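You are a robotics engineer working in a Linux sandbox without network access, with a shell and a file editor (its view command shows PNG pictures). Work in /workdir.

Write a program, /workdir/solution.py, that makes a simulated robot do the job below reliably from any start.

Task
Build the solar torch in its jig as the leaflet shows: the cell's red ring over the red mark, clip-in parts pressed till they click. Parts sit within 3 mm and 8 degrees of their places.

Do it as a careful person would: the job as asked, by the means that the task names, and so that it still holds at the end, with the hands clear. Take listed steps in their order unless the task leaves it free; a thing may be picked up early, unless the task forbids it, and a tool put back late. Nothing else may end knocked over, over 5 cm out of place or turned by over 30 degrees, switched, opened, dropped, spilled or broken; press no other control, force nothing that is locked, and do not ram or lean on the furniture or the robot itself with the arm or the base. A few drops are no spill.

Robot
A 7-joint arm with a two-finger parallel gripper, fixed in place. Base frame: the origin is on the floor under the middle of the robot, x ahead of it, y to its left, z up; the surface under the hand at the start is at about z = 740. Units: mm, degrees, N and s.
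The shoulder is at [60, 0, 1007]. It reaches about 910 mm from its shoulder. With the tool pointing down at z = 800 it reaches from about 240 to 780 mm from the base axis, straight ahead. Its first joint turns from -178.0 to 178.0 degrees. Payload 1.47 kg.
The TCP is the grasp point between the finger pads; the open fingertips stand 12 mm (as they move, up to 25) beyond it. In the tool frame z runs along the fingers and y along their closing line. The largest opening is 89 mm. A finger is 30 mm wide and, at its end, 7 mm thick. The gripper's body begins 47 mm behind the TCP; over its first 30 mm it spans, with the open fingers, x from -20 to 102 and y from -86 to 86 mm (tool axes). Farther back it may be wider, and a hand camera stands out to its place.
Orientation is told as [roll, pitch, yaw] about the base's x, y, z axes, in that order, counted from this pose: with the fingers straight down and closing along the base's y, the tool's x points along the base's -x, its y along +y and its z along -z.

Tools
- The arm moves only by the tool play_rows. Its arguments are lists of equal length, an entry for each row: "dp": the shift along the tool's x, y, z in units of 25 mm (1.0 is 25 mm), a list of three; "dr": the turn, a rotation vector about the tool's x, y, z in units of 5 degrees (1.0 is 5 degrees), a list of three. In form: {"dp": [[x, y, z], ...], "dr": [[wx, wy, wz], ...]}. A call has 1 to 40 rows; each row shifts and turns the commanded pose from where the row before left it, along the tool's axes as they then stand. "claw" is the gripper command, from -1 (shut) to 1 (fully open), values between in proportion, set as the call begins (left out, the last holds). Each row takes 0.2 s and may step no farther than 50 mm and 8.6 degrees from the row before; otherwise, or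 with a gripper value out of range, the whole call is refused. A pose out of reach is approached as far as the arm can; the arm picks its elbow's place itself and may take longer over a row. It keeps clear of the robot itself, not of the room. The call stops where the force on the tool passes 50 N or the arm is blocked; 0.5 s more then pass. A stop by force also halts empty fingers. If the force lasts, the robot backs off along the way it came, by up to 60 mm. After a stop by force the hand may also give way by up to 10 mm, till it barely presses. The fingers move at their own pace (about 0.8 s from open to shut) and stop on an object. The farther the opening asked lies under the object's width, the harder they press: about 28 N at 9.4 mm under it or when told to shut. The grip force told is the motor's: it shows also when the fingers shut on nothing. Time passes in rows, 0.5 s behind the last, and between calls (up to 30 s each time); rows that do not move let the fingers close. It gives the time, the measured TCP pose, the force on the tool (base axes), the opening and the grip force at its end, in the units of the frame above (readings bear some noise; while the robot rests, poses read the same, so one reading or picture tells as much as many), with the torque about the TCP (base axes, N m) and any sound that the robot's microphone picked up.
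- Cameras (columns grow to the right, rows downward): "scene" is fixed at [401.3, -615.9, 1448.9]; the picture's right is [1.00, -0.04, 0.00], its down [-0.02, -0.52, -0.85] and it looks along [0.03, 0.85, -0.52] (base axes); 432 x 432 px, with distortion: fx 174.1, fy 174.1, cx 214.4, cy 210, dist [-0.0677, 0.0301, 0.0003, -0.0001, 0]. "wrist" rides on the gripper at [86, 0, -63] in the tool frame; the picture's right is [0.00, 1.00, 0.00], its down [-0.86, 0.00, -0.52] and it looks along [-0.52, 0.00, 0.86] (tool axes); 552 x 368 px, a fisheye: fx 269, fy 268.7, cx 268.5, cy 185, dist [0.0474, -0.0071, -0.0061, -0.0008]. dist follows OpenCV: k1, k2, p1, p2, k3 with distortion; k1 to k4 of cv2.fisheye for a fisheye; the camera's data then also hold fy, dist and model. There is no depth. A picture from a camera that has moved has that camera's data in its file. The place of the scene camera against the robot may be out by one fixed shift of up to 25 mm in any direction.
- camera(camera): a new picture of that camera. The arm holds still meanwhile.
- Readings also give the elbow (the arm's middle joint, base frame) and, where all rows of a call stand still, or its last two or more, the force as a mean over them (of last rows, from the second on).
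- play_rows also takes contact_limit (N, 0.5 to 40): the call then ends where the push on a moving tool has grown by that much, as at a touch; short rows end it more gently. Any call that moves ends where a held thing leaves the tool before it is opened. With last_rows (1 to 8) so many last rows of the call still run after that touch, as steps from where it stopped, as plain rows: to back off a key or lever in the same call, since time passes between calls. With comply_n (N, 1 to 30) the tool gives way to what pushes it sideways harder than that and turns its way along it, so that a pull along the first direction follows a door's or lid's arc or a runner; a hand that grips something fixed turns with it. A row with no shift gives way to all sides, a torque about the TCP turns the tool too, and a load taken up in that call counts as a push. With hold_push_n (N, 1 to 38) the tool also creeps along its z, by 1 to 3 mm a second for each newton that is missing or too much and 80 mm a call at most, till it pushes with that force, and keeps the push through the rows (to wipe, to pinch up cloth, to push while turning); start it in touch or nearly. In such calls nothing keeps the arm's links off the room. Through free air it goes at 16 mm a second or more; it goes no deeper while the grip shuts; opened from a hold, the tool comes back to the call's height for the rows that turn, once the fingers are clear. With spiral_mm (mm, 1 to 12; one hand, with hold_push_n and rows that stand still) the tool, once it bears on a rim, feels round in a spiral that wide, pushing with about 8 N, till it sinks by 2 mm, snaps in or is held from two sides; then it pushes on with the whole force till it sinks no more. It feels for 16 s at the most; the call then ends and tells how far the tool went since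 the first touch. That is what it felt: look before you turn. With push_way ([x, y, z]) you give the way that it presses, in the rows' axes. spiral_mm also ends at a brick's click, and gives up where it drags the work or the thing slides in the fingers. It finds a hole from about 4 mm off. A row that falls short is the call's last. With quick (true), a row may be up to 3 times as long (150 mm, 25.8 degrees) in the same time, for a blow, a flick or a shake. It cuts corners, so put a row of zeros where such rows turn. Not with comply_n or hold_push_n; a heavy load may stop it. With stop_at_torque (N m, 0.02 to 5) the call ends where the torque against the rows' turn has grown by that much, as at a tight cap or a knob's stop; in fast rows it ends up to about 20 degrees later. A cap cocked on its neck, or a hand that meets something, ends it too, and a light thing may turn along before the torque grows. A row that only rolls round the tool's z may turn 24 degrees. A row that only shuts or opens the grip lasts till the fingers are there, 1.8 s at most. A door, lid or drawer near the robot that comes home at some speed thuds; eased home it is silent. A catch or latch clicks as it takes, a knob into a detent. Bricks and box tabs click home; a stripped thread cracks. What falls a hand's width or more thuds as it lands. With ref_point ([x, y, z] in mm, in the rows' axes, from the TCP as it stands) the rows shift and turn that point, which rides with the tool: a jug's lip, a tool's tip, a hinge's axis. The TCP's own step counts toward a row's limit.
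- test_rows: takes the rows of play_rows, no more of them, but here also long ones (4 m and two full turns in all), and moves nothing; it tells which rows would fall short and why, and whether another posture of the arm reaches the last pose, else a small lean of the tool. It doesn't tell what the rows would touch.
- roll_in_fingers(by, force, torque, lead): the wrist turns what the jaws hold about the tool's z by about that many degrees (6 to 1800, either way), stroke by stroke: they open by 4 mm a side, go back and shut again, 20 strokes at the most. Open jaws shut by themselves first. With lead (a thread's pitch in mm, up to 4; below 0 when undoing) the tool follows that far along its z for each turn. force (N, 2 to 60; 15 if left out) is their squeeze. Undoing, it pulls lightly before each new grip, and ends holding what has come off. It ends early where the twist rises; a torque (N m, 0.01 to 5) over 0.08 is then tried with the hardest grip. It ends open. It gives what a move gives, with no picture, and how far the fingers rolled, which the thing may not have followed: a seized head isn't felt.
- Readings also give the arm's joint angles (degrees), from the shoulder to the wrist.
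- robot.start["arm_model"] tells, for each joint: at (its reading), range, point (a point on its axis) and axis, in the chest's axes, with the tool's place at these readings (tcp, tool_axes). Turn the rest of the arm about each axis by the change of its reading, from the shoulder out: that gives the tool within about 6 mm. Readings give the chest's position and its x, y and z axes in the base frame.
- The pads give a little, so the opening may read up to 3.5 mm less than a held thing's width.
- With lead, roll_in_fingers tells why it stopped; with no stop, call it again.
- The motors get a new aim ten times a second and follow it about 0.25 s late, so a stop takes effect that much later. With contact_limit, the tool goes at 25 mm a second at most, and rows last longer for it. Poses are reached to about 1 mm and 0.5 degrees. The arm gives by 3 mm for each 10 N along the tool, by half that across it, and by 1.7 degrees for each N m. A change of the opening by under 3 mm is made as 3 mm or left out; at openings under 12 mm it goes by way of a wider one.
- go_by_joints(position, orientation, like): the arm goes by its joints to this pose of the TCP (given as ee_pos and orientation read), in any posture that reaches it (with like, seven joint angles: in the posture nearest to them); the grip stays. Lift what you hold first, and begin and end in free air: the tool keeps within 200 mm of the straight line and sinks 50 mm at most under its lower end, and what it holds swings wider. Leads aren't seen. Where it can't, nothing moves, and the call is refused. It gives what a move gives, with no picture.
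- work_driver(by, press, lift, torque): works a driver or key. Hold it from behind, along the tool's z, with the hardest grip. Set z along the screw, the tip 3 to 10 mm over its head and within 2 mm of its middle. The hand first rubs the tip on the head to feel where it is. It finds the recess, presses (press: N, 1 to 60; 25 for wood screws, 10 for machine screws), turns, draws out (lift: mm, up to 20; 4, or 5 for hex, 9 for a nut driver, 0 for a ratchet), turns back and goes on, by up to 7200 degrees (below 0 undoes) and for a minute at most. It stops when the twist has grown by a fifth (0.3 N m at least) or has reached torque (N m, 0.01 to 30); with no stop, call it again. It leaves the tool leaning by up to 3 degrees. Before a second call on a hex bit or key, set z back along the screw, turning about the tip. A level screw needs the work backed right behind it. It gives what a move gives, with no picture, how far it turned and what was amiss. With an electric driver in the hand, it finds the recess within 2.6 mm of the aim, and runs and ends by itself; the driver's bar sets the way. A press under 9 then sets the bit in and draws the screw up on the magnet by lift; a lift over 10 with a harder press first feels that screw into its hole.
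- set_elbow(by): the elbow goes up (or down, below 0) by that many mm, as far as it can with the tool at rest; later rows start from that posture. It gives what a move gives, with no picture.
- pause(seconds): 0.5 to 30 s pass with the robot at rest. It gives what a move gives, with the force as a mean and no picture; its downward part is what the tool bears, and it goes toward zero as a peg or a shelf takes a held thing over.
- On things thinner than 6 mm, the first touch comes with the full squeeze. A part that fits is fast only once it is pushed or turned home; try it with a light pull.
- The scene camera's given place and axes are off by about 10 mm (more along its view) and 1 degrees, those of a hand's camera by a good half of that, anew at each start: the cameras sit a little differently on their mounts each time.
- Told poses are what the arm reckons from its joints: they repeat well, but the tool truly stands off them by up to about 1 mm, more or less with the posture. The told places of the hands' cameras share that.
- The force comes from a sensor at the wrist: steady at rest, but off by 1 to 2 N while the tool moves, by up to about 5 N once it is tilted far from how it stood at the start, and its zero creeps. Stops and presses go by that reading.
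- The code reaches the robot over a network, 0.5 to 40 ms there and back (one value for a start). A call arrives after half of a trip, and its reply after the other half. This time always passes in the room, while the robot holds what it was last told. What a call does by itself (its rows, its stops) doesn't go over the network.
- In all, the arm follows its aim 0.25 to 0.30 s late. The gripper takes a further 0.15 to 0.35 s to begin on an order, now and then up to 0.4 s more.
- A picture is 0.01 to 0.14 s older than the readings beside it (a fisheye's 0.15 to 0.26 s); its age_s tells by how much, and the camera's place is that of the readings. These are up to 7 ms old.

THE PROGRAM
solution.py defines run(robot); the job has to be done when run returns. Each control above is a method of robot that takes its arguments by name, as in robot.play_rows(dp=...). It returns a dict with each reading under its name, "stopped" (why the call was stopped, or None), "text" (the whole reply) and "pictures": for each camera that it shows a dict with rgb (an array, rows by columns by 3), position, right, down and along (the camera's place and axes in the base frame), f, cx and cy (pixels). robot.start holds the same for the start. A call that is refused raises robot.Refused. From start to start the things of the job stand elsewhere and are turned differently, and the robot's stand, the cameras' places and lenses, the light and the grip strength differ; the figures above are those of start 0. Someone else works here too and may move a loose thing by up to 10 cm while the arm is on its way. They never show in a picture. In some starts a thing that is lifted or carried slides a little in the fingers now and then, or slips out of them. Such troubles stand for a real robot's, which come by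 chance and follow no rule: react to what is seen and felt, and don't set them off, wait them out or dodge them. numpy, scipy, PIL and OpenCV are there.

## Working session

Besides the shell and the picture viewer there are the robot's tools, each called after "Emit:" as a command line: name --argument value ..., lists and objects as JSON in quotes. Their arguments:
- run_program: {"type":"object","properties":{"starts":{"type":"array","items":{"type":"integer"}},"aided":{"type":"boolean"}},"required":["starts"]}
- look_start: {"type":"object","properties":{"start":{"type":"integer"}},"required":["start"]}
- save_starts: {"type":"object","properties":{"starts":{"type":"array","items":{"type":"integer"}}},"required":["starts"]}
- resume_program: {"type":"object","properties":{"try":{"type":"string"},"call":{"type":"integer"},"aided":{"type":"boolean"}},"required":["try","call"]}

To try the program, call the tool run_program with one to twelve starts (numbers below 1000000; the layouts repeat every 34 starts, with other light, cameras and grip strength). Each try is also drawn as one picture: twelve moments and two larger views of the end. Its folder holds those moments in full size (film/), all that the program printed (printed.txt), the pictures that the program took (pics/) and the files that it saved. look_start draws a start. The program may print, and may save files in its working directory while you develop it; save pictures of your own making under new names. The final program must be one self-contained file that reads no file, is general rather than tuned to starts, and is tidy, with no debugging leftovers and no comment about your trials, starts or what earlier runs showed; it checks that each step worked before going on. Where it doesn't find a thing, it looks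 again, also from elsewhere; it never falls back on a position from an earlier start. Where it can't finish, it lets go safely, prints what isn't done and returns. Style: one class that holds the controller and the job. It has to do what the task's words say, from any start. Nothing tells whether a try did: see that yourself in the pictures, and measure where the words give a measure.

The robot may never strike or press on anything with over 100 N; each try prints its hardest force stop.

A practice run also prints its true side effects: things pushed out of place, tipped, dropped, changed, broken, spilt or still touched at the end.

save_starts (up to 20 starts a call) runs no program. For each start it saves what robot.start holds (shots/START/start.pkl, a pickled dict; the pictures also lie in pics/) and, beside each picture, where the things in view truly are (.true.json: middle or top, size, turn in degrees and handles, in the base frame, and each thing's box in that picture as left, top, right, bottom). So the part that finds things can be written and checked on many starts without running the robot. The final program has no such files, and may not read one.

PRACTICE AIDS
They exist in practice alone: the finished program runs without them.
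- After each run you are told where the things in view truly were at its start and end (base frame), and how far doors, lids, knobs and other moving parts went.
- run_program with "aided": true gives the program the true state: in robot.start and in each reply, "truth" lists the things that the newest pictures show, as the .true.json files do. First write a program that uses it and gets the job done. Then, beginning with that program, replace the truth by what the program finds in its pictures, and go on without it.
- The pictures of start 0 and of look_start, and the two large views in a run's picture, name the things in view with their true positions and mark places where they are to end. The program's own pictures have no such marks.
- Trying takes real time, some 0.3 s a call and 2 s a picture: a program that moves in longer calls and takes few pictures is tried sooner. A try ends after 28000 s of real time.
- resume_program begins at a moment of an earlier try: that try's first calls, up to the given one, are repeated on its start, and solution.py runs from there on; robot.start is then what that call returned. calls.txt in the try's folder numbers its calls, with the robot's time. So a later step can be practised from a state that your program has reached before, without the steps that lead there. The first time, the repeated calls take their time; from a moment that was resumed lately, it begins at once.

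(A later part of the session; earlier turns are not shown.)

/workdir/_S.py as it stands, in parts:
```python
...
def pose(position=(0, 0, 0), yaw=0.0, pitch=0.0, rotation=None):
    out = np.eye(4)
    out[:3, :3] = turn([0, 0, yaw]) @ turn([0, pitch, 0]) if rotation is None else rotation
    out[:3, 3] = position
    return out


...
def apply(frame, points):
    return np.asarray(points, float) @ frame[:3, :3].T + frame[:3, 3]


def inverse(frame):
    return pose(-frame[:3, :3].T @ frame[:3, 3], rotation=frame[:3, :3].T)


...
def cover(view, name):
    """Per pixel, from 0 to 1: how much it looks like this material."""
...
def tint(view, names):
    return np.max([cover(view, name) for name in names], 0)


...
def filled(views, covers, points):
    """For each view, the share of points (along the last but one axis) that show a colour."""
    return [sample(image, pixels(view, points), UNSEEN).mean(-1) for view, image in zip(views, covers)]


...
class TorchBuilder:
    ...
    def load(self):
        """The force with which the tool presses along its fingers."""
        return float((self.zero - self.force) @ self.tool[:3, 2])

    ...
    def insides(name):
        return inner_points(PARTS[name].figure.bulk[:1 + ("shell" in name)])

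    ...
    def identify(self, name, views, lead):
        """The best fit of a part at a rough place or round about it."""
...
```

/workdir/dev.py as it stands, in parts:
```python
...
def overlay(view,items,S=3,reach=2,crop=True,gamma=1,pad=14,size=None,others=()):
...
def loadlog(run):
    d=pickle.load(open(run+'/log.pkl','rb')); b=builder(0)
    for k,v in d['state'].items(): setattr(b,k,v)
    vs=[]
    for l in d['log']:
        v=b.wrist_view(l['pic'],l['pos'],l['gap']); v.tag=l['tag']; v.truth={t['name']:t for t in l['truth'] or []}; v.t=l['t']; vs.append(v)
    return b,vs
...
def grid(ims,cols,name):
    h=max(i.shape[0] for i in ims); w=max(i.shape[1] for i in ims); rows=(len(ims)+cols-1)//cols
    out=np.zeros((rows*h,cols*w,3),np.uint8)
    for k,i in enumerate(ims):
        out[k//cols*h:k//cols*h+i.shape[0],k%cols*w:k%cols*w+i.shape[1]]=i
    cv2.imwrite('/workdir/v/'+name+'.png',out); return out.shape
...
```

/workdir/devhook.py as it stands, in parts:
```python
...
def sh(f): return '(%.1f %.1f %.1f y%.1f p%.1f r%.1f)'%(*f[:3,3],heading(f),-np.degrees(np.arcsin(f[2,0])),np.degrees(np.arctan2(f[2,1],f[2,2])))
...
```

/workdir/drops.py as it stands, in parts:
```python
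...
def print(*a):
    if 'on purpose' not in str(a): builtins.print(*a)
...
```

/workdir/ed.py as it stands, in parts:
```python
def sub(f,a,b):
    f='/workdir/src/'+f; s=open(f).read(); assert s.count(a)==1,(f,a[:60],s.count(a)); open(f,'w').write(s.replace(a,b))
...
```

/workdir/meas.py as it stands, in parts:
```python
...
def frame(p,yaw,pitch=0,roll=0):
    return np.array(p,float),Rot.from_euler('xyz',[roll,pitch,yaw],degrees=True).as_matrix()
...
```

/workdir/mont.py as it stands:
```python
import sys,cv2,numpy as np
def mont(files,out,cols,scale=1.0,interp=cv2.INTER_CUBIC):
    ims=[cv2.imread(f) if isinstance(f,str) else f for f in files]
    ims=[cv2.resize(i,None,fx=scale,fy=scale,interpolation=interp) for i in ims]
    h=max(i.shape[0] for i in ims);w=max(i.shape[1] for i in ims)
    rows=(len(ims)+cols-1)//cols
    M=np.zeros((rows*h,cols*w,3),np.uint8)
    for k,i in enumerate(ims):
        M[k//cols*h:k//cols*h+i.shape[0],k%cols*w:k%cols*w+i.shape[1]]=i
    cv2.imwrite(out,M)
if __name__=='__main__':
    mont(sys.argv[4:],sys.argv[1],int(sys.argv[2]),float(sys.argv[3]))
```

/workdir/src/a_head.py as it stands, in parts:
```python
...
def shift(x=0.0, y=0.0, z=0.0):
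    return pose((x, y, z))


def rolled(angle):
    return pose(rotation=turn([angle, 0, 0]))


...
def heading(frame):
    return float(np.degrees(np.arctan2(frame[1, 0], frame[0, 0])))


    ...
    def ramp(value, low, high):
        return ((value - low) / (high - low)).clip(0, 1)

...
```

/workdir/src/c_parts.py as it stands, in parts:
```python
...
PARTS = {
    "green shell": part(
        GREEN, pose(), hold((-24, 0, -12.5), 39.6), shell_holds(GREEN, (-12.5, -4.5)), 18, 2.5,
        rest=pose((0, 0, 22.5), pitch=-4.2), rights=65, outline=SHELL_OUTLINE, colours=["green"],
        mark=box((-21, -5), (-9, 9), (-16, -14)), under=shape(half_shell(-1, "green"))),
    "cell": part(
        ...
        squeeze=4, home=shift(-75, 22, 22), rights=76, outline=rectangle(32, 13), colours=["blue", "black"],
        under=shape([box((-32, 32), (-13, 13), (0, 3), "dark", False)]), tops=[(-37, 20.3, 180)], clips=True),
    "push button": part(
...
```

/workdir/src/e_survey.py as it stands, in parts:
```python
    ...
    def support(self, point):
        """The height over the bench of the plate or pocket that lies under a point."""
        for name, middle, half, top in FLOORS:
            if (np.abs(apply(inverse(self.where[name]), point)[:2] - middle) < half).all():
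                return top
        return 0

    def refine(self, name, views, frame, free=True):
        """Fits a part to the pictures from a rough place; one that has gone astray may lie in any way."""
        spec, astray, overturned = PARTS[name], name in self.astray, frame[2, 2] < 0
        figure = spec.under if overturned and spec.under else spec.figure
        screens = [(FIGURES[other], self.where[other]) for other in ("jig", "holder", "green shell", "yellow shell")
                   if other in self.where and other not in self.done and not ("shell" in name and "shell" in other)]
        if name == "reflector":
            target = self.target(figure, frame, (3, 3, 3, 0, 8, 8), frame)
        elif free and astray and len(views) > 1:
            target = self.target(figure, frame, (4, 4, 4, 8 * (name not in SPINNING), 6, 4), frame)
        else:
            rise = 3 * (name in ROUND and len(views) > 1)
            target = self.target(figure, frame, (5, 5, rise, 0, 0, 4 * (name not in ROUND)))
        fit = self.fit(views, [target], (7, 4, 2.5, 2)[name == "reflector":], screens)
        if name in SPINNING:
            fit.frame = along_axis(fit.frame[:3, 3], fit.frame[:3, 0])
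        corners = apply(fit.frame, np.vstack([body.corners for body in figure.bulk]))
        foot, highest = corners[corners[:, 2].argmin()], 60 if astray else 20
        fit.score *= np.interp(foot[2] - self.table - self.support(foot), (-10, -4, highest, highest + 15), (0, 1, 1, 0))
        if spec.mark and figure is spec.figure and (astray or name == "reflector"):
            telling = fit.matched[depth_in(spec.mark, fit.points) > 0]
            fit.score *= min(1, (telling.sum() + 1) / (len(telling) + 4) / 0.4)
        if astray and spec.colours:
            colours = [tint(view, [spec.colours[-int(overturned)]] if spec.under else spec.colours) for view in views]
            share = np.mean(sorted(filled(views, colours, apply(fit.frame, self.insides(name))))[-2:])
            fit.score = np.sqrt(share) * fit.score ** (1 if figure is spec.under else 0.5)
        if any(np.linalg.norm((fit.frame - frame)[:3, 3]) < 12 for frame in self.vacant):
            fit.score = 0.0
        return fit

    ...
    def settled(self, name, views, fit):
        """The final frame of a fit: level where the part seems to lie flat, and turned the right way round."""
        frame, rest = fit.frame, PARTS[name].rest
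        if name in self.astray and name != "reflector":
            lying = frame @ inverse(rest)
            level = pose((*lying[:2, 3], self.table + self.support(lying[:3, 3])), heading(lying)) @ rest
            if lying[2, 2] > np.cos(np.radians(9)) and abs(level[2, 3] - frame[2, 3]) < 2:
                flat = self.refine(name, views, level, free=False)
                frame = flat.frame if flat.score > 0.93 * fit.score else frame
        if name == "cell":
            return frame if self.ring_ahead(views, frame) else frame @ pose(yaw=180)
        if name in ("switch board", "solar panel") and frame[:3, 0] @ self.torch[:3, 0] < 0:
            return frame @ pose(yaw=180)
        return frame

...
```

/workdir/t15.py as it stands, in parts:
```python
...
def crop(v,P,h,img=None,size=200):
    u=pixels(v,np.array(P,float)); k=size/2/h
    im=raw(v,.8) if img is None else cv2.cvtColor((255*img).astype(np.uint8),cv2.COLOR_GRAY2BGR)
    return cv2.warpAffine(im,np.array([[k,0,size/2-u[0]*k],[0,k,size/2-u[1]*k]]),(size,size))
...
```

```bash
cd /workdir && cat src/g_job.py src/z_run.py; cat full.py drops.py res.py
```

```text
    # ---------------------------------------------------------------------------- the assembly

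    def clear_jig(self):
        """Puts aside the small parts that lie on the jig or close by it."""
        room = gather([([box((-112, 112), (-50, 50), (0, 60))], self.jig)])
        for name in ("reflector", "push button"):
            if name in self.where and distance(room, gather([(FIGURES[name].bulk, pose())]), self.where[name]) < 8:
                self.put_away(name)
        self.feel_height()

    def measure_torch(self, shell):
        """Looks where the torch stands, as it has a little play in the jig, and returns the picture."""
        self.set_gap(OPEN)
        view = self.view_of(apply(self.torch, (20, 0, 0)), heading(self.torch) + 180, 65)
        inside = [(PARTS[name].figure, self.torch @ PARTS[name].seat) for name in self.done
                  if list(PARTS).index(name) > list(PARTS).index(shell)]
        fit = self.fit([view], [self.target(PARTS[shell].figure, self.torch, (1.5, 1.5, 0, 0, 0, 0.7))], (4, 2.5, 2), inside)
        self.note("torch", sh(inverse(self.jig) @ fit.frame), round(fit.score, 2))
        if fit.score > 0.4:
            self.torch = fit.frame
        return view

    def insert(self, name):
        if not self.lower_into(self.torch @ PARTS[name].seat, PARTS[name].gate):
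            raise Miss(f"the {name} does not go into its seat")
        self.vacant.clear()
        self.release()

    def lies_in_seat(self, name, frame, height):
        """Whether a part's frame is that of its seat, or stands straight over it by no more than a height."""
        off = inverse(self.torch @ PARTS[name].seat) @ frame
        skew = min(np.linalg.norm(turn_vector((off @ like)[:3, :3])) for like in PARTS[name].likes)
        return np.linalg.norm(off[:2, 3]) < 2.5 and off[2, 3] < height and skew < (10 if name == "push button" else 6)

    def stands_home(self, name):
        """Touches a part from above, presses a clip-in part till it clicks, and tells whether it is down."""
        spec, down = PARTS[name], True
        for x, top, yaw in spec.tops:
            height = first = self.touch(self.torch @ hand((x, 0, top + tip_depth(0)), yaw))
            if spec.clips and height < 9:
                height -= self.press(36)
            self.note("top", name, round(first, 1), round(height, 1), self.snaps)
            self.move(shift(z=14) @ self.tool, 5)
            down &= abs(height) < 1.7
            if first < -3.5 and x == spec.tops[0][0]:
                self.vacant.append(self.torch @ spec.seat)
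        return down and (self.snaps > 0 or not spec.clips)

    def looks_home(self, name):
        """Whether a picture shows the part in its seat."""
        view = self.measure_torch("yellow shell" if "yellow shell" in self.done + [name] else "green shell")
        seat = self.torch @ PARTS[name].seat
        fit = self.fit([view], [self.target(PARTS[name].figure, seat, (2, 2, 1, 1, 2, 2))], (4, 2.5, 2))
        self.note("seated", name, sh(inverse(seat) @ fit.frame), round(fit.score, 2))
        if name == "cell":
            return self.ring_ahead([view], seat)
        return bool(PARTS[name].tops) or (fit.score > 0.3 and self.lies_in_seat(name, fit.frame, 2))

    def install(self, name):
        """Sets a part in the torch, unless it has come to lie there already, and checks that it is home."""
        if not (name in self.astray and self.lies_in_seat(name, self.find(name), 7)):
            self.fetch(name)
            self.insert(name)
        if not (self.stands_home(name) and self.looks_home(name)):
            self.astray.add(name)
            raise Miss(f"the {name} is not home")
        self.done.append(name)
        self.where.update({other: self.torch @ PARTS[other].seat for other in self.done})

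    # --------------------------------------------------------------------------------- the job

    def free_hand(self):
        """Lays down what the hand still holds and draws it back from the bench."""
        held = self.holding
        if held is not None and not self.pinches():
            below = apply(self.tool @ held.frame, (0, 0, 0))
            self.where[held.name] = pose((*below[:2], self.table), heading(self.tool @ held.frame)) @ PARTS[held.name].rest
            self.astray.add(held.name)
            self.holding = None
        if self.tool[2, 3] < self.table + CLEAR_HEIGHT - 20:
            self.move(self.backed(self.tool), 10)
        if self.holding is not None:
            self.set_aside()

    def attempt(self, step, *arguments):
        """Does a step; after a mishap it frees the hand and begins the step anew."""
        for _ in range(6):
            try:
                self.free_hand()
                return step(*arguments)
            except Miss as mishap:
                print(f"Trying again: {mishap}.")
        raise Trouble("a step failed again and again")

    def build(self):
        try:
            self.attempt(self.find_jig)
            self.attempt(self.survey, self.attempt(self.calibrate))
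            self.attempt(self.clear_jig)
            for name in PARTS:
                self.snaps, self.vacant = 0, []
                self.attempt(self.install, name)
            print("The torch is built.")
        except (Trouble, self.robot.Refused) as trouble:
            print(f"Stopped: {trouble}. Not fitted: {', '.join(name for name in PARTS if name not in self.done)}.")
        try:
            self.attempt(self.set_gap, OPEN)
            self.move(shift(z=50) @ self.tool)
        except (Trouble, self.robot.Refused) as trouble:
            print(f"The hand could not be drawn clear: {trouble}.")


def run(robot):
    TorchBuilder(robot).build()
def run(robot):
    b=Dev(robot)
    try: b.build()
    finally: b.dump()
class Dropper(Dev):
    """dev only: lets go of each part once on its way to the jig"""
    which=None
    def __init__(self,robot):
        super().__init__(robot); self.dropped=set(); self.rng=np.random.default_rng(int(abs(robot.start['pictures']['scene']['position'][0])*1000)%99991+SEED)
    def insert(self,name):
        if name in self.dropped or (self.which and name not in self.which): return super().insert(name)
        self.dropped.add(name); held=self.holding
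        goal=shift(z=PARTS[name].hover+22)@self.torch@PARTS[name].seat@inverse(held.frame)
        start,end=(shift(z=max(0,self.table+CLEAR_HEIGHT-f[2,3]))@f for f in (self.aim,goal))
        path=self.path_to(start,20)+self.path_to(end,25,start)
        k=int(self.rng.integers(1,max(2,len(path)-5)))
        self.opening=held.width+16
        if not self.play(path[:k]): raise Miss("real slip")
        self.play(path[k:k+4],2,claw=2*self.opening/OPEN-1); self.aim=self.tool.copy()
        self.note('DROP',name,k,len(path),sh(inverse(self.jig)@self.tool))
        self.free_hand(); self.marks['drop '+name]=(self.robot.n,self.state())
        raise Miss('dropped on purpose')
    def attempt(self,step,*a):
        try: return super().attempt(step,*a)
        except Trouble as e:
            if not a or not isinstance(a[0],str) or a[0] in('green shell','yellow shell'): raise
            print('GIVEUP',a[0],e); self.note('GIVEUP',a[0],e); self.done.append(a[0]); self.where.pop(a[0],None); self.free_hand()
SEED=0
import builtins
def print(*a):
    if 'on purpose' not in str(a): builtins.print(*a)
def run(robot):
    b=Dropper(robot)
    try: b.build()
    finally: b.dump()
# res.py RUN MARK [part] [all]: builds a dev solution that goes on from a mark of an earlier run (finds the mark by the call's time)
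import sys,pickle,os,glob
jobs={}
for a in sys.argv[1:]:
    run,mark=a.split(':'); d=pickle.load(open(f'runs/{run}/log.pkl','rb'))
    mark=[m for m in d['marks'] if m.startswith(mark)][0]
    n=d['marks'][mark][0]; t=[r['time'] for k,_,_,r in d['trace'] if k<=n and 'time' in r][-1]
    jobs[run,mark]=t; print(run,mark,'call',n,'t',t)
open('body.py','w').write(f'''JOBS={jobs!r}
def run(robot):
    b=Dev(robot); (run,mark),_=min(JOBS.items(),key=lambda j:abs(j[1]-robot.start['time'])+np.linalg.norm(_pk.load(open('/workdir/runs/'+j[0][0]+'/log.pkl','rb'))['marks'][j[0][1]][1]['tool'][:3,3]-b.tool[:3,3]))
    b.restore(run,mark); b.vacant=[]; b.read(robot.start); b.aim=b.tool.copy()
    name=mark[5:] if mark.startswith('drop ') else [p for p in PARTS if p not in b.done][0]
    try: b.snaps=0; b.attempt(b.install,name); print('OK',name)
    except Trouble as e: print('FAILED',e)
    finally: b.dump()
''')
os.system('./build.sh body.py')
```

```bash
cd /workdir && cat ed.py t14.py t15.py notes.py; python3 notes.py 041 "" 14; sed -n 222,245p src/a_head.py
```

```text
def sub(f,a,b):
    f='/workdir/src/'+f; s=open(f).read(); assert s.count(a)==1,(f,a[:60],s.count(a)); open(f,'w').write(s.replace(a,b))
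def cut(f,a,z,b):
    """replace from the start of a up to (not including) z"""
    f='/workdir/src/'+f; s=open(f).read(); assert s.count(a)==1,(f,a[:60],s.count(a)); i=s.index(a); j=s.index(z,i+1) if z else len(s)
    open(f,'w').write(s[:i]+b+s[j:])
# offline: identify each dropped part in the first close views that have it in the middle
import re,time
from dev import *
from multiprocessing import Pool
TN={'green shell':'green torch shell','cell':'torch cell','switch board':'switch board','reflector':'reflector cup','lens':'torch lens','yellow shell':'yellow torch shell','solar panel':'narrow solar panel','push button':'push button'}
def one(r):
    d=pickle.load(open(r+'/log.pkl','rb')); b,vs=loadlog(r); out=[]
    for t in d['notes']:
        m=re.match(r'(\d+) DROP ([a-z ]+) \d',t)
        if not m or (len(sys.argv)>2 and not re.search(sys.argv[2],m.group(2))): continue
        n,name=int(m.group(1)),m.group(2)
        if 'drop '+name not in d['marks']: continue
        b.__dict__.update(d['marks']['drop '+name][1]); b.vacant=[]
        N=[l['n'] for l in d['log']]
        looks=[int(x.split()[0]) for x in d['notes'] if re.match(r'\d+ looked '+name,x) and int(x.split()[0])>n]
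        V=None
        for k in looks[:6]:
            c=[v for v,j in zip(vs,N) if j<=k][-3:]
            if not all(TN[name] in v.truth for v in c): continue
            T=c[0].truth[TN[name]]; P=np.array(T['centre'],float)
            aim=np.mean([v.pose[:3,3]+80*unit(v.pose[:3,2]*[1,1,0]) for v in c],0)
            if np.linalg.norm((aim-P)[:2])<60: V=c; break
        if V is None: out.append((name,f'{r[5:8]}_{r[14:]} {name} no views',None)); continue
        t0=time.time(); f=b.identify(name,V,pose((*aim[:2],b.table))@PARTS[name].rest); F=b.settled(name,V,f)
        cs=np.vstack([x.corners for x in PARTS[name].figure.bulk]); e=apply(F,(cs.max(0)+cs.min(0))/2)-P-[0,0,b.table-740]
        tilt=np.degrees(np.arccos(F[2,2]))
        txt=f'{r[5:8]}_{r[14:]} {name[:6]} s{f.score:.2f} e{np.linalg.norm(e):.1f} tilt {tilt:.0f}/{T["tilt"]} yaw {wrap(heading(F)-T["yaw"]):.0f} {time.time()-t0:.0f}s'
        fig=PARTS[name].under if F[2,2]<0 and PARTS[name].under else PARTS[name].figure
        im=overlay(V[1],[(fig,F)],3,gamma=.8,size=(210,210),pad=20); cv2.putText(im,txt[:20],(2,12),0,.42,(255,255,255),1,cv2.LINE_AA)
        out.append((name,txt,im))
    return out
if __name__=='__main__':
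    R=[r for p in sys.argv[1].split(',') for r in sorted(glob.glob(f'runs/{p}*'))]
    res=sorted(sum(Pool(2).map(one,R,1),[]),key=lambda t:list(TN).index(t[0]))
    for _,t,_i in res: print(t)
    grid([i for _,_,i in res if i is not None],6,'a')
import re
from dev import *
from t14 import TN
def get(r,name,k=0):
    r=glob.glob('runs/'+r)[0]; d=pickle.load(open(r+'/log.pkl','rb')); b,vs=loadlog(r)
    n=d['marks']['drop '+name][0]; b.__dict__.update(d['marks']['drop '+name][1]); b.vacant=[]
    N=[l['n'] for l in d['log']]
    looks=[int(x.split()[0]) for x in d['notes'] if re.match(r'\d+ looked '+name,x) and int(x.split()[0])>n]
    V=[v for v,j in zip(vs,N) if j<=looks[k]][-3:]
    return b,V,next((v.truth[TN[name]] for v in V if TN[name] in v.truth),None)
def crop(v,P,h,img=None,size=200):
    u=pixels(v,np.array(P,float)); k=size/2/h
    im=raw(v,.8) if img is None else cv2.cvtColor((255*img).astype(np.uint8),cv2.COLOR_GRAY2BGR)
    return cv2.warpAffine(im,np.array([[k,0,size/2-u[0]*k],[0,k,size/2-u[1]*k]]),(size,size))
if __name__=='__main__':
    ims=[]
    for r,name,c,h,k in (('037_start35','solar panel','blue',60,0),('037_start37','solar panel','blue',60,0),('037_start37','green shell','green',150,0),('037_start45','switch board','board',50,0),('037_start43','switch board','board',50,0)):
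        b,V,T=get(r,name,k)
        ims+=[crop(v,T['centre'],h) for v in V]+[crop(v,T['centre'],h,cover(v,c)) for v in V]
        print(r,name,[sample(cv2.GaussianBlur(v.rgb,(0,0),2),pixels(v,np.array([T['centre']],float)))[0].round() for v in V])
    grid(ims,6,'a')
import pickle,sys,glob,re
for r in sorted(glob.glob(f'/workdir/runs/{sys.argv[1]}*/log.pkl')):
    d=pickle.load(open(r,'rb')); print('==',r.split('/')[3])
    N=[n for n in d['notes'] if len(sys.argv)<3 or re.search(sys.argv[2],n)]
    print('\n'.join(N[-int(sys.argv[3]):] if len(sys.argv)>3 else N))
== 041_start45
481 looked solar panel 0.59 (-49.3 207.9 1.9 y-176.0 p-0.3 r176.7)
487 looked solar panel 0.52 (-49.0 209.6 4.4 y-175.8 p0.7 r-166.4)
499 looked solar panel 0.5 (-49.0 209.3 3.2 y4.0 p-0.1 r173.1)
505 looked solar panel 0.0 (-37.2 0.1 56.7 y0.7 p-0.3 r-2.1)
517 looked solar panel 0.54 (-48.7 209.4 3.7 y4.3 p0.5 r171.0)
523 looked solar panel 0.0 (-36.8 -0.2 56.8 y0.6 p0.0 r-2.2)
523 !! Trouble the solar panel was not found
            "bench": lambda: ramp(warm, 0.8, 0.65) * ramp(np.abs(cool - 1), 0.4, 0.3),
            "other": lambda: 1 - cover(view, "bench"),
            "grey": lambda: ramp(warm, 0.65, 0.85) * ramp(cool, 0.5, 0.65) * ramp(red, 25, 50),
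            "black": lambda: ramp(warm, 0.7, 0.85) * ramp(cool, 1.4, 1.25) * ramp(green, 70, 50),
            "yellow": lambda: ramp(cool, 0.65, 0.45) * ramp(warm, 0.75, 0.9) * ramp(warm, 1.5, 1.3),
            "green": lambda: ramp(cool, 0.8, 0.62) * ramp(warm, 0.8, 0.65),
            "board": lambda: ramp(cool, 0.9, 0.8) * ramp(cool, 0.5, 0.6) * ramp(warm, 0.76, 0.62),
            "orange": lambda: ramp(warm, 1.3, 1.7) * ramp(red / blue, 1.6, 2.2),
            "blue": lambda: ramp(cool, 1.12, 1.27) * ramp(blue / red, 1.15, 1.3) * ramp(warm, 0.55, 0.7),
        }[name]()
    return view.covers[name]


def tint(view, names):
    return np.max([cover(view, name) for name in names], 0)


def best_matches(plan, outline, angles, count, step):
    """Where a filled outline with a free margin matches a map best: score, column, row and angle of each place."""
    size = np.linalg.norm(outline, axis=1).max()
    half = int((size + 9) / step) + 2
    scores = []
    for angle in angles:
        filled = np.zeros((2 * half + 1,) * 2, np.uint8)
```

```bash
cd /workdir && cat dev.py | head -80; cat > t16.py <<'E'
from dev import *
from t15 import crop
r=glob.glob('runs/041*')[0]; b,vs=loadlog(r); d=pickle.load(open(r+'/log.pkl','rb'))
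N=[l['n'] for l in d['log']]
V=[v for v,j in zip(vs,N) if j<=487][-3:]
b.astray.add('solar panel'); b.vacant=[]
T=V[0].truth['narrow solar panel']; print(T)
f=b.identify('solar panel',V,b.jig@pose((-49,208,2),4)); print(f.score,sh(inverse(b.jig)@f.frame), f.matched.mean(), len(f.matched))
print([round(float(x),2) for x in filled(V,[tint(v,['black']) for v in V],apply(f.frame,b.insides('solar panel')))])
ims=[crop(v,T['centre'],60,size=300) for v in V]+[crop(v,T['centre'],60,cover(v,'black'),size=300) for v in V]+[overlay(v,[(PARTS['solar panel'].under,f.frame)],3,gamma=.8,size=(300,300),pad=20) for v in V]
grid(ims,3,'a')
E
OMP_NUM_THREADS=1 python3 t16.py
```

```text
import glob,pickle,sys,types,os
import numpy as np, cv2
from mont import mont
np.set_printoptions(suppress=True,linewidth=200,precision=2)
src=''.join(open(f).read() for f in sorted(glob.glob('/workdir/src/*.py')))
open('/workdir/_S.py','w').write(src)
from _S import *
import _S
class FakeRobot:
    def __init__(s,start=0): s.start=pickle.load(open(f'/workdir/shots/{start}/start.pkl','rb'))
def builder(start=0): return TorchBuilder(FakeRobot(start))
def oldviews(b,run,idx,bias=(0,0,0)):
    out=[]
    for i in idx:
        d=pickle.load(open(f'{run}/p{i:03d}.pkl','rb')); p=d['pictures']['wrist']
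        R=np.array([p['right'],p['down'],p['along']]).T@CAMERA[:3,:3].T
        out.append(b.wrist_view(p,p['position']-R@CAMERA[:3,3]-bias,d['last']['finger_gap']))
    return out
def overlay(view,items,S=3,reach=2,crop=True,gamma=1,pad=14,size=None,others=()):
    im=cv2.resize((255*(view.rgb/255)**gamma).astype(np.uint8),None,fx=S,fy=S,interpolation=cv2.INTER_CUBIC)[...,::-1].copy()
    U=[]
    for fig,fr in items:
        t=trace_edges(fig,fr,view,reach,[(view.hand,view.tool),*others])
        if not len(t): continue
        at=pixels(view,apply(fr,t[:,:3])); U.append(at)
        ok=(np.abs(((at-t[:,3:5])*t[:,5:7]).sum(1))<.9)&(t[:,7]>.3)
        for u,o in zip(at,ok):
            cv2.circle(im,tuple(((u+.5)*S*8-4).astype(int)),8,(255,0,255) if o else (0,0,255),-1,cv2.LINE_AA,3)
    if crop and U:
        U=np.vstack(U);a=np.maximum(U.min(0)-pad,0).astype(int)*S;c=(U.max(0)+pad).astype(int)*S
        im=im[a[1]:c[1],a[0]:c[0]]
    if size:
        k=min(size[0]/im.shape[1],size[1]/im.shape[0]); im=cv2.resize(im,None,fx=k,fy=k,interpolation=cv2.INTER_AREA if k<1 else cv2.INTER_CUBIC)
    return im
def show(f): return f'{f[:3,3].round(2)} yaw {heading(f):.2f} pitch {-np.degrees(np.arcsin(f[2,0])):.2f} roll {np.degrees(np.arctan2(f[2,1],f[2,2])):.2f}'
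def mshow(m):
    d=inverse(CAMERA)@m; return f'{d[:3,3].round(2)} {turn_vector(d[:3,:3]).round(2)}'
def loadlog(run):
    d=pickle.load(open(run+'/log.pkl','rb')); b=builder(0)
    for k,v in d['state'].items(): setattr(b,k,v)
    vs=[]
    for l in d['log']:
        v=b.wrist_view(l['pic'],l['pos'],l['gap']); v.tag=l['tag']; v.truth={t['name']:t for t in l['truth'] or []}; v.t=l['t']; vs.append(v)
    return b,vs
def raw(v,gamma=1): return (255*(v.rgb/255)**gamma).astype(np.uint8)[...,::-1].copy()
def grid(ims,cols,name):
    h=max(i.shape[0] for i in ims); w=max(i.shape[1] for i in ims); rows=(len(ims)+cols-1)//cols
    out=np.zeros((rows*h,cols*w,3),np.uint8)
    for k,i in enumerate(ims):
        out[k//cols*h:k//cols*h+i.shape[0],k%cols*w:k%cols*w+i.shape[1]]=i
    cv2.imwrite('/workdir/v/'+name+'.png',out); return out.shape
def truth_things(b,vs):
    T=b.truth; ov=vs[9:12]
    sc,f=b.match(ov,'grey',rectangle(120,45),b.jig@shift(y=150),14,(260,160),range(-15,16,3))
    H=b.fit(ov,[b.target(HOLDER,f,(8,8,0,0,0,4))],(8,5,3,2)).frame
    g,y=T['green torch shell'],T['yellow torch shell']
    return [(JIG,b.jig),(HOLDER,H),(CELL,H@shift(-75,-24,18)),(BOARD,H@shift(-5,20,22)),(PANEL,H@shift(-75,22,22)),(LENS,H@shift(104,14,26)),
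      (GREEN,pose((*g['centre'][:2],b.table+22.5),g['yaw'],-4.2)),(YELLOW,pose((*y['centre'][:2],b.table),y['yaw']))]
{'name': 'narrow solar panel', 'centre': [127.0, -716.0, 741.0], 'size': [64.0, 26.0, 3.0], 'yaw': -176.0, 'tilt': 180, 'foot_top_z': [740.0, 743.0]}Traceback (most recent call last):
  File "/workdir/t16.py", line 8, in <module>
    f=b.identify('solar panel',V,b.jig@pose((-49,208,2),4)); print(f.score,sh(inverse(b.jig)@f.frame), f.matched.mean(), len(f.matched))
                                                                           ^^
NameError: name 'sh' is not defined
```

View /workdir/v/a.png

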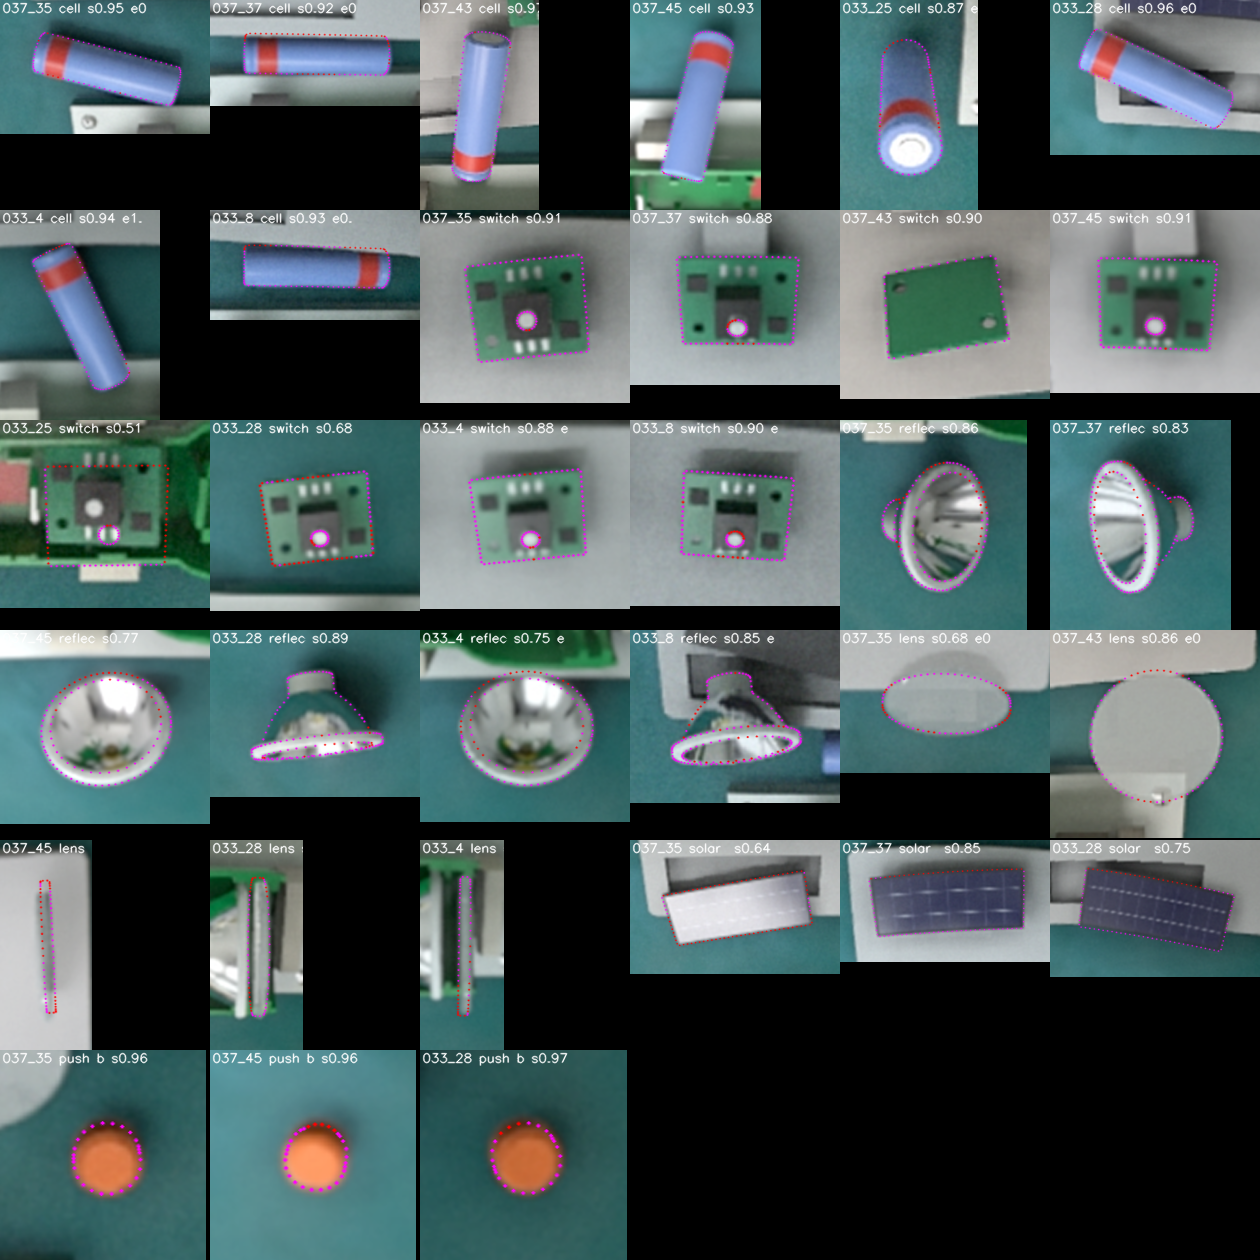

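```bash
cd /workdir && sed -i 's/,sh(/,show(/' t16.py && OMP_NUM_THREADS=1 python3 t16.py
```

```text
{'name': 'narrow solar panel', 'centre': [127.0, -716.0, 741.0], 'size': [64.0, 26.0, 3.0], 'yaw': -176.0, 'tilt': 180, 'foot_top_z': [740.0, 743.0]}
0.5161340457948339 [-48.99 209.4    3.86] yaw -175.86 pitch 0.49 roll -169.92 0.6252788528397034 208
[0.66, 0.21, 0.7]
```

View /workdir/v/a.png

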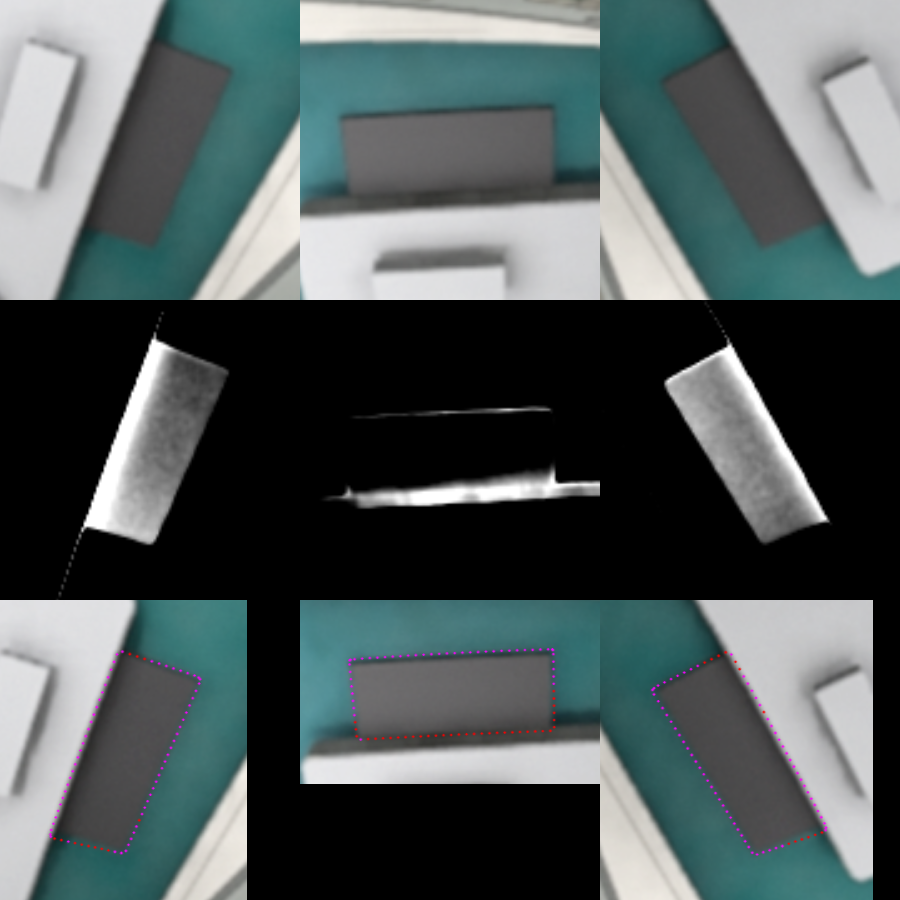

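```bash
cd /workdir && python3 - <<'E'
from ed import *
sub('a_head.py','ramp(green, 70, 50)','ramp(green, 105, 80)')
sub('c_parts.py','(0, 3), "dark", False)','(0, 3), "any", False)')
sub('e_survey.py','(astray or name == "reflector"):\n            telling','(astray and len(views) > 1 or name == "reflector"):\n            telling')
sub('e_survey.py','''            lying = frame @ inverse(rest)
            level = pose((*lying[:2, 3], self.table + self.support(lying[:3, 3])), heading(lying)) @ rest
            if lying[2, 2] > np.cos(np.radians(9)) and abs(level[2, 3] - frame[2, 3]) < 2:
''','''            if name == "solar panel" and frame[2, 2] < 0:
                rest = shift(z=3) @ rolled(180)
            lying = frame @ inverse(rest)
            level = pose((*lying[:2, 3], self.table + self.support(lying[:3, 3])), heading(lying)) @ rest
            if lying[2, 2] > np.cos(np.radians(12)) and abs(level[2, 3] - frame[2, 3]) < 2:
''')
E
OMP_NUM_THREADS=1 python3 t16.py; OMP_NUM_THREADS=1 python3 t14.py 037,033 solar; python3 res.py "037_start45:drop solar panel" "037_start43:drop yellow" "037_start43:drop lens" "037_start39:drop green" "037_start37:drop lens"
```

```text
{'name': 'narrow solar panel', 'centre': [127.0, -716.0, 741.0], 'size': [64.0, 26.0, 3.0], 'yaw': -176.0, 'tilt': 180, 'foot_top_z': [740.0, 743.0]}
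0.6961798362255188 [-49.05 208.84   1.9 ] yaw -176.23 pitch 0.03 roll 176.11 0.7098222349304706 192
[1.0, 0.92, 0.93]
037_35 solar  s0.63 e0.5 tilt 0/0 yaw 0 6s
037_37 solar  s0.85 e1.4 tilt 3/0 yaw 0 4s
037_45 solar panel no views
033_28 solar  s0.75 e1.3 tilt 0/0 yaw 1 5s
037_start45 drop solar panel call 474 t 1025.3
037_start43 drop yellow shell call 1005 t 1650.4
037_start43 drop lens call 900 t 1363.8
037_start39 drop green shell call 46 t 105.9
037_start37 drop lens call 538 t 1066.5
```

Emit:
resume_program --try "037_start45" --call 474 --aided true

```text
start 45: the program ran to its end; ended at 1286 s after 133 calls; force stops 0; side effects: none; picture: runs/042_start45/film.png
truly, at the start (base frame, mm): green torch shell middle [280.0, -481.0, 751.0], turned -77.0 degrees; switch board middle [59.0, -682.0, 769.0], turned -176.0 degrees; reflector cup middle [50.0, -579.0, 753.0], turned 119.0 degrees; torch lens middle [-50.0, -681.0, 766.0], turned -176.0 degrees; torch cell middle [126.0, -632.0, 758.0], turned 4.0 degrees; yellow torch shell middle [-136.0, -639.0, 753.0], turned 105.0 degrees; narrow solar panel middle [129.0, -678.0, 764.0], turned -176.0 degrees; push button middle [88.0, -484.0, 753.0], turned 115.0 degrees; mirror disc middle [386.0, -472.0, 748.0], turned -180.0 degrees; lantern globe middle [468.0, -472.0, 777.0], turned 180.0 degrees; light bar middle [404.0, -567.0, 769.0], turned -180.0 degrees; light bar middle [446.0, -567.0, 769.0], turned -180.0 degrees; lamp core middle [543.0, -472.0, 759.0], turned -172.0 degrees; light bar middle [488.0, -567.0, 769.0], turned -180.0 degrees; thumb bolt middle [401.0, -673.0, 814.0], turned -180.0 degrees; light bar holder middle [467.0, -567.0, 749.0], turned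 -180.0 degrees
truly, at the end (base frame, mm): yellow torch shell middle [77.0, -508.0, 793.0], turned -180.0 degrees; narrow solar panel middle [114.0, -507.0, 799.0], turned 1.0 degrees; torch parts holder middle [53.0, -663.0, 759.0], turned -176.0 degrees; blue terminal block middle [-229.0, -502.0, 755.0], turned 180.0 degrees; relay middle [-230.0, -557.0, 761.0], turned 180.0 degrees; mirror disc middle [386.0, -472.0, 748.0], turned -180.0 degrees; torch leaflet middle [115.0, -847.0, 873.0], turned -180.0 degrees; capacitor middle [-230.0, -612.0, 765.0], turned -180.0 degrees; thumb bolt middle [401.0, -673.0, 814.0], turned -180.0 degrees; grey terminal block middle [-279.0, -557.0, 755.0], turned 180.0 degrees; component holder middle [-280.0, -557.0, 746.0], turned -180.0 degrees; capacitor middle [-280.0, -612.0, 765.0], turned 0.0 degrees; lantern globe middle [468.0, -472.0, 777.0], turned 180.0 degrees; light bar holder middle [467.0, -567.0, 749.0], turned -180.0 degrees; thumb bolt middle [453.0, -673.0, 814.0], turned -180.0 degrees; green terminal block middle [-330.0, -502.0, 755.0], turned 0.0 degrees
OK solar panel
```

Emit:
resume_program --try "037_start39" --call 46 --aided true

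```text
start 39: the program ran to its end; ended at 425 s after 132 calls; force stops 0; side effects: none; picture: runs/043_start39/film.png
truly, at the start (base frame, mm): green torch shell middle [654.0, 245.0, 751.0], turned 3.0 degrees; switch board middle [700.0, 72.0, 769.0], turned -92.0 degrees; reflector cup middle [633.0, 320.0, 753.0], turned -167.0 degrees; torch lens middle [689.0, -37.0, 766.0], turned -92.0 degrees; torch cell middle [658.0, 143.0, 758.0], turned 88.0 degrees; yellow torch shell middle [652.0, -127.0, 753.0], turned -177.0 degrees; narrow solar panel middle [704.0, 142.0, 764.0], turned -92.0 degrees; push button middle [715.0, -14.0, 759.0], turned -49.0 degrees; lantern globe middle [522.0, 468.0, 777.0], turned -90.0 degrees; mirror disc middle [522.0, 386.0, 748.0], turned -90.0 degrees; light bar middle [617.0, 405.0, 769.0], turned -90.0 degrees; lamp core middle [522.0, 543.0, 759.0], turned -82.0 degrees; light bar middle [617.0, 447.0, 769.0], turned -90.0 degrees; light bar middle [617.0, 489.0, 769.0], turned -90.0 degrees; thumb bolt middle [723.0, 402.0, 814.0], turned -90.0 degrees; light bar holder middle [617.0, 468.0, 749.0], turned -90.0 degrees
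truly, at the end (base frame, mm): green torch shell middle [558.0, 78.0, 768.0], turned -90.0 degrees; switch board middle [700.0, 72.0, 769.0], turned -92.0 degrees; reflector cup middle [444.0, 87.0, 753.0], turned -90.0 degrees; torch lens middle [689.0, -37.0, 766.0], turned -92.0 degrees; torch cell middle [658.0, 143.0, 758.0], turned 88.0 degrees; yellow torch shell middle [652.0, -127.0, 753.0], turned -177.0 degrees; narrow solar panel middle [707.0, 148.0, 764.0], turned -90.0 degrees; push button middle [715.0, -14.0, 759.0], turned -49.0 degrees; torch parts holder middle [680.0, 67.0, 759.0], turned -92.0 degrees; torch leaflet middle [876.0, 120.0, 873.0], turned -92.0 degrees; mirror disc middle [522.0, 386.0, 748.0], turned -90.0 degrees; relay middle [607.0, -229.0, 761.0], turned -90.0 degrees; capacitor middle [662.0, -229.0, 765.0], turned -90.0 degrees; light bar middle [617.0, 405.0, 769.0], turned -90.0 degrees; thumb bolt middle [723.0, 402.0, 814.0], turned -90.0 degrees; component holder middle [607.0, -279.0, 746.0], turned -90.0 degrees
OK green shell
```

Emit:
resume_program --try "037_start43" --call 900 --aided true

```text
start 43: the program ran to its end; ended at 2064 s after 337 calls; force stops 0; side effects: none; picture: runs/044_start43/film.png
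truly, at the start (base frame, mm): green torch shell middle [628.0, 264.0, 751.0], turned 5.0 degrees; switch board middle [689.0, 81.0, 769.0], turned -84.0 degrees; reflector cup middle [604.0, 28.0, 760.0], turned -180.0 degrees; torch lens middle [692.0, -28.0, 766.0], turned -84.0 degrees; torch cell middle [638.0, 146.0, 758.0], turned 96.0 degrees; yellow torch shell middle [544.0, -119.0, 753.0], turned -17.0 degrees; narrow solar panel middle [684.0, 151.0, 764.0], turned -84.0 degrees; lantern globe middle [522.0, 468.0, 777.0], turned -90.0 degrees; mirror disc middle [522.0, 386.0, 748.0], turned -90.0 degrees
truly, at the end (base frame, mm): green torch shell middle [557.0, 78.0, 768.0], turned -89.0 degrees; switch board middle [653.0, 75.0, 761.0], turned -80.0 degrees; reflector cup middle [442.0, 104.0, 753.0], turned 154.0 degrees; torch lens middle [559.0, 2.0, 780.0], turned 91.0 degrees; torch cell middle [557.0, 118.0, 774.0], turned -89.0 degrees; yellow torch shell middle [544.0, -119.0, 753.0], turned -17.0 degrees; narrow solar panel middle [685.0, 204.0, 750.0], turned -4.0 degrees; torch parts holder middle [670.0, 74.0, 759.0], turned -84.0 degrees; blue terminal block middle [552.0, -229.0, 755.0], turned -90.0 degrees; relay middle [607.0, -229.0, 761.0], turned -90.0 degrees; capacitor middle [662.0, -229.0, 765.0], turned -90.0 degrees; torch leaflet middle [866.0, 69.0, 873.0], turned -93.0 degrees; yellow fuse middle [552.0, -279.0, 755.0], turned -90.0 degrees; grey terminal block middle [607.0, -279.0, 755.0], turned -90.0 degrees; component holder middle [607.0, -279.0, 746.0], turned -90.0 degrees; capacitor middle [662.0, -279.0, 765.0], turned 90.0 degrees
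Trying again: the lens is not home.
Trying again: the lens is not home.
Trying again: the lens is not home.
Trying again: the lens is not home.
Trying again: the lens is not home.
Trying again: the lens is not home.
FAILED a step failed again and again
```

Emit:
resume_program --try "037_start43" --call 1005 --aided true

```text
start 43: the program ran to its end; ended at 1902 s after 97 calls; force stops 0; side effects: none; picture: runs/045_start43/film.png
truly, at the start (base frame, mm): green torch shell middle [628.0, 264.0, 751.0], turned 5.0 degrees; switch board middle [689.0, 81.0, 769.0], turned -84.0 degrees; reflector cup middle [604.0, 28.0, 760.0], turned -180.0 degrees; torch lens middle [692.0, -28.0, 766.0], turned -84.0 degrees; torch cell middle [638.0, 146.0, 758.0], turned 96.0 degrees; yellow torch shell middle [544.0, -119.0, 753.0], turned -17.0 degrees; narrow solar panel middle [684.0, 151.0, 764.0], turned -84.0 degrees; lantern globe middle [522.0, 468.0, 777.0], turned -90.0 degrees; mirror disc middle [522.0, 386.0, 748.0], turned -90.0 degrees
truly, at the end (base frame, mm): green torch shell middle [557.0, 78.0, 768.0], turned -90.0 degrees; switch board middle [652.0, 75.0, 761.0], turned -80.0 degrees; reflector cup middle [443.0, 127.0, 753.0], turned 57.0 degrees; torch lens middle [610.0, -19.0, 746.0], turned 0.0 degrees; yellow torch shell middle [557.0, 78.0, 793.0], turned -90.0 degrees; narrow solar panel middle [685.0, 204.0, 750.0], turned -4.0 degrees; push button middle [678.0, 325.0, 745.0], turned -50.0 degrees; torch parts holder middle [670.0, 74.0, 759.0], turned -84.0 degrees; torch leaflet middle [866.0, 69.0, 873.0], turned -93.0 degrees; blue terminal block middle [552.0, -229.0, 755.0], turned -90.0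 degrees; mirror disc middle [522.0, 386.0, 748.0], turned -90.0 degrees; relay middle [607.0, -229.0, 761.0], turned -90.0 degrees; capacitor middle [662.0, -229.0, 765.0], turned -90.0 degrees; light bar middle [617.0, 405.0, 769.0], turned -90.0 degrees; thumb bolt middle [723.0, 402.0, 814.0], turned -90.0 degrees; yellow fuse middle [552.0, -279.0, 755.0], turned -90.0 degrees
OK yellow shell
```

Emit:
resume_program --try "037_start37" --call 538 --aided true

```text
start 37: the program ran to its end; ended at 1528 s after 220 calls; force stops 0; side effects: none; picture: runs/046_start37/film.png
truly, at the start (base frame, mm): green torch shell middle [384.0, -478.0, 751.0], turned -86.0 degrees; switch board middle [169.0, -634.0, 769.0], turned 178.0 degrees; reflector cup middle [194.0, -448.0, 753.0], turned 4.0 degrees; torch lens middle [60.0, -622.0, 766.0], turned 178.0 degrees; torch cell middle [240.0, -591.0, 758.0], turned -2.0 degrees; yellow torch shell middle [-30.0, -625.0, 753.0], turned -75.0 degrees; narrow solar panel middle [238.0, -638.0, 764.0], turned 178.0 degrees; mirror disc middle [486.0, -472.0, 748.0], turned -180.0 degrees; lantern globe middle [568.0, -472.0, 777.0], turned 180.0 degrees; light bar middle [504.0, -567.0, 769.0], turned -180.0 degrees; lamp core middle [643.0, -472.0, 759.0], turned -172.0 degrees; light bar middle [546.0, -567.0, 769.0], turned -180.0 degrees; light bar middle [588.0, -567.0, 769.0], turned -180.0 degrees; light bar holder middle [567.0, -567.0, 749.0], turned -180.0 degrees; light bar middle [630.0, -567.0, 769.0], turned -180.0 degrees; thumb bolt middle [501.0, -673.0, 814.0], turned -180.0 degrees
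truly, at the end (base frame, mm): green torch shell middle [178.0, -507.0, 768.0], turned -179.0 degrees; switch board middle [163.0, -507.0, 786.0], turned -180.0 degrees; reflector cup middle [120.0, -508.0, 780.0], turned -179.0 degrees; torch lens middle [60.0, -618.0, 766.0], turned 176.0 degrees; torch cell middle [218.0, -507.0, 774.0], turned -179.0 degrees; yellow torch shell middle [-30.0, -625.0, 753.0], turned -75.0 degrees; narrow solar panel middle [238.0, -637.0, 764.0], turned 177.0 degrees; torch parts holder middle [164.0, -612.0, 759.0], turned 177.0 degrees; torch leaflet middle [80.0, -824.0, 873.0], turned 180.0 degrees; capacitor middle [-130.0, -612.0, 765.0], turned -180.0 degrees; relay middle [-130.0, -557.0, 761.0], turned 180.0 degrees; blue terminal block middle [-129.0, -502.0, 755.0], turned 180.0 degrees; capacitor middle [-180.0, -612.0, 765.0], turned 0.0 degrees; grey terminal block middle [-179.0, -557.0, 755.0], turned 180.0 degrees; component holder middle [-180.0, -557.0, 746.0], turned -180.0 degrees; yellow fuse middle [-179.0, -502.0, 755.0], turned 180.0 degrees
Trying again: the fingers did not get hold of the lens.
Trying again: the lens is not home.
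Trying again: the lens is not home.
Trying again: the lens is not home.
Trying again: the lens is no longer where it was.
Trying again: the lens is no longer where it was.
FAILED a step failed again and again
```

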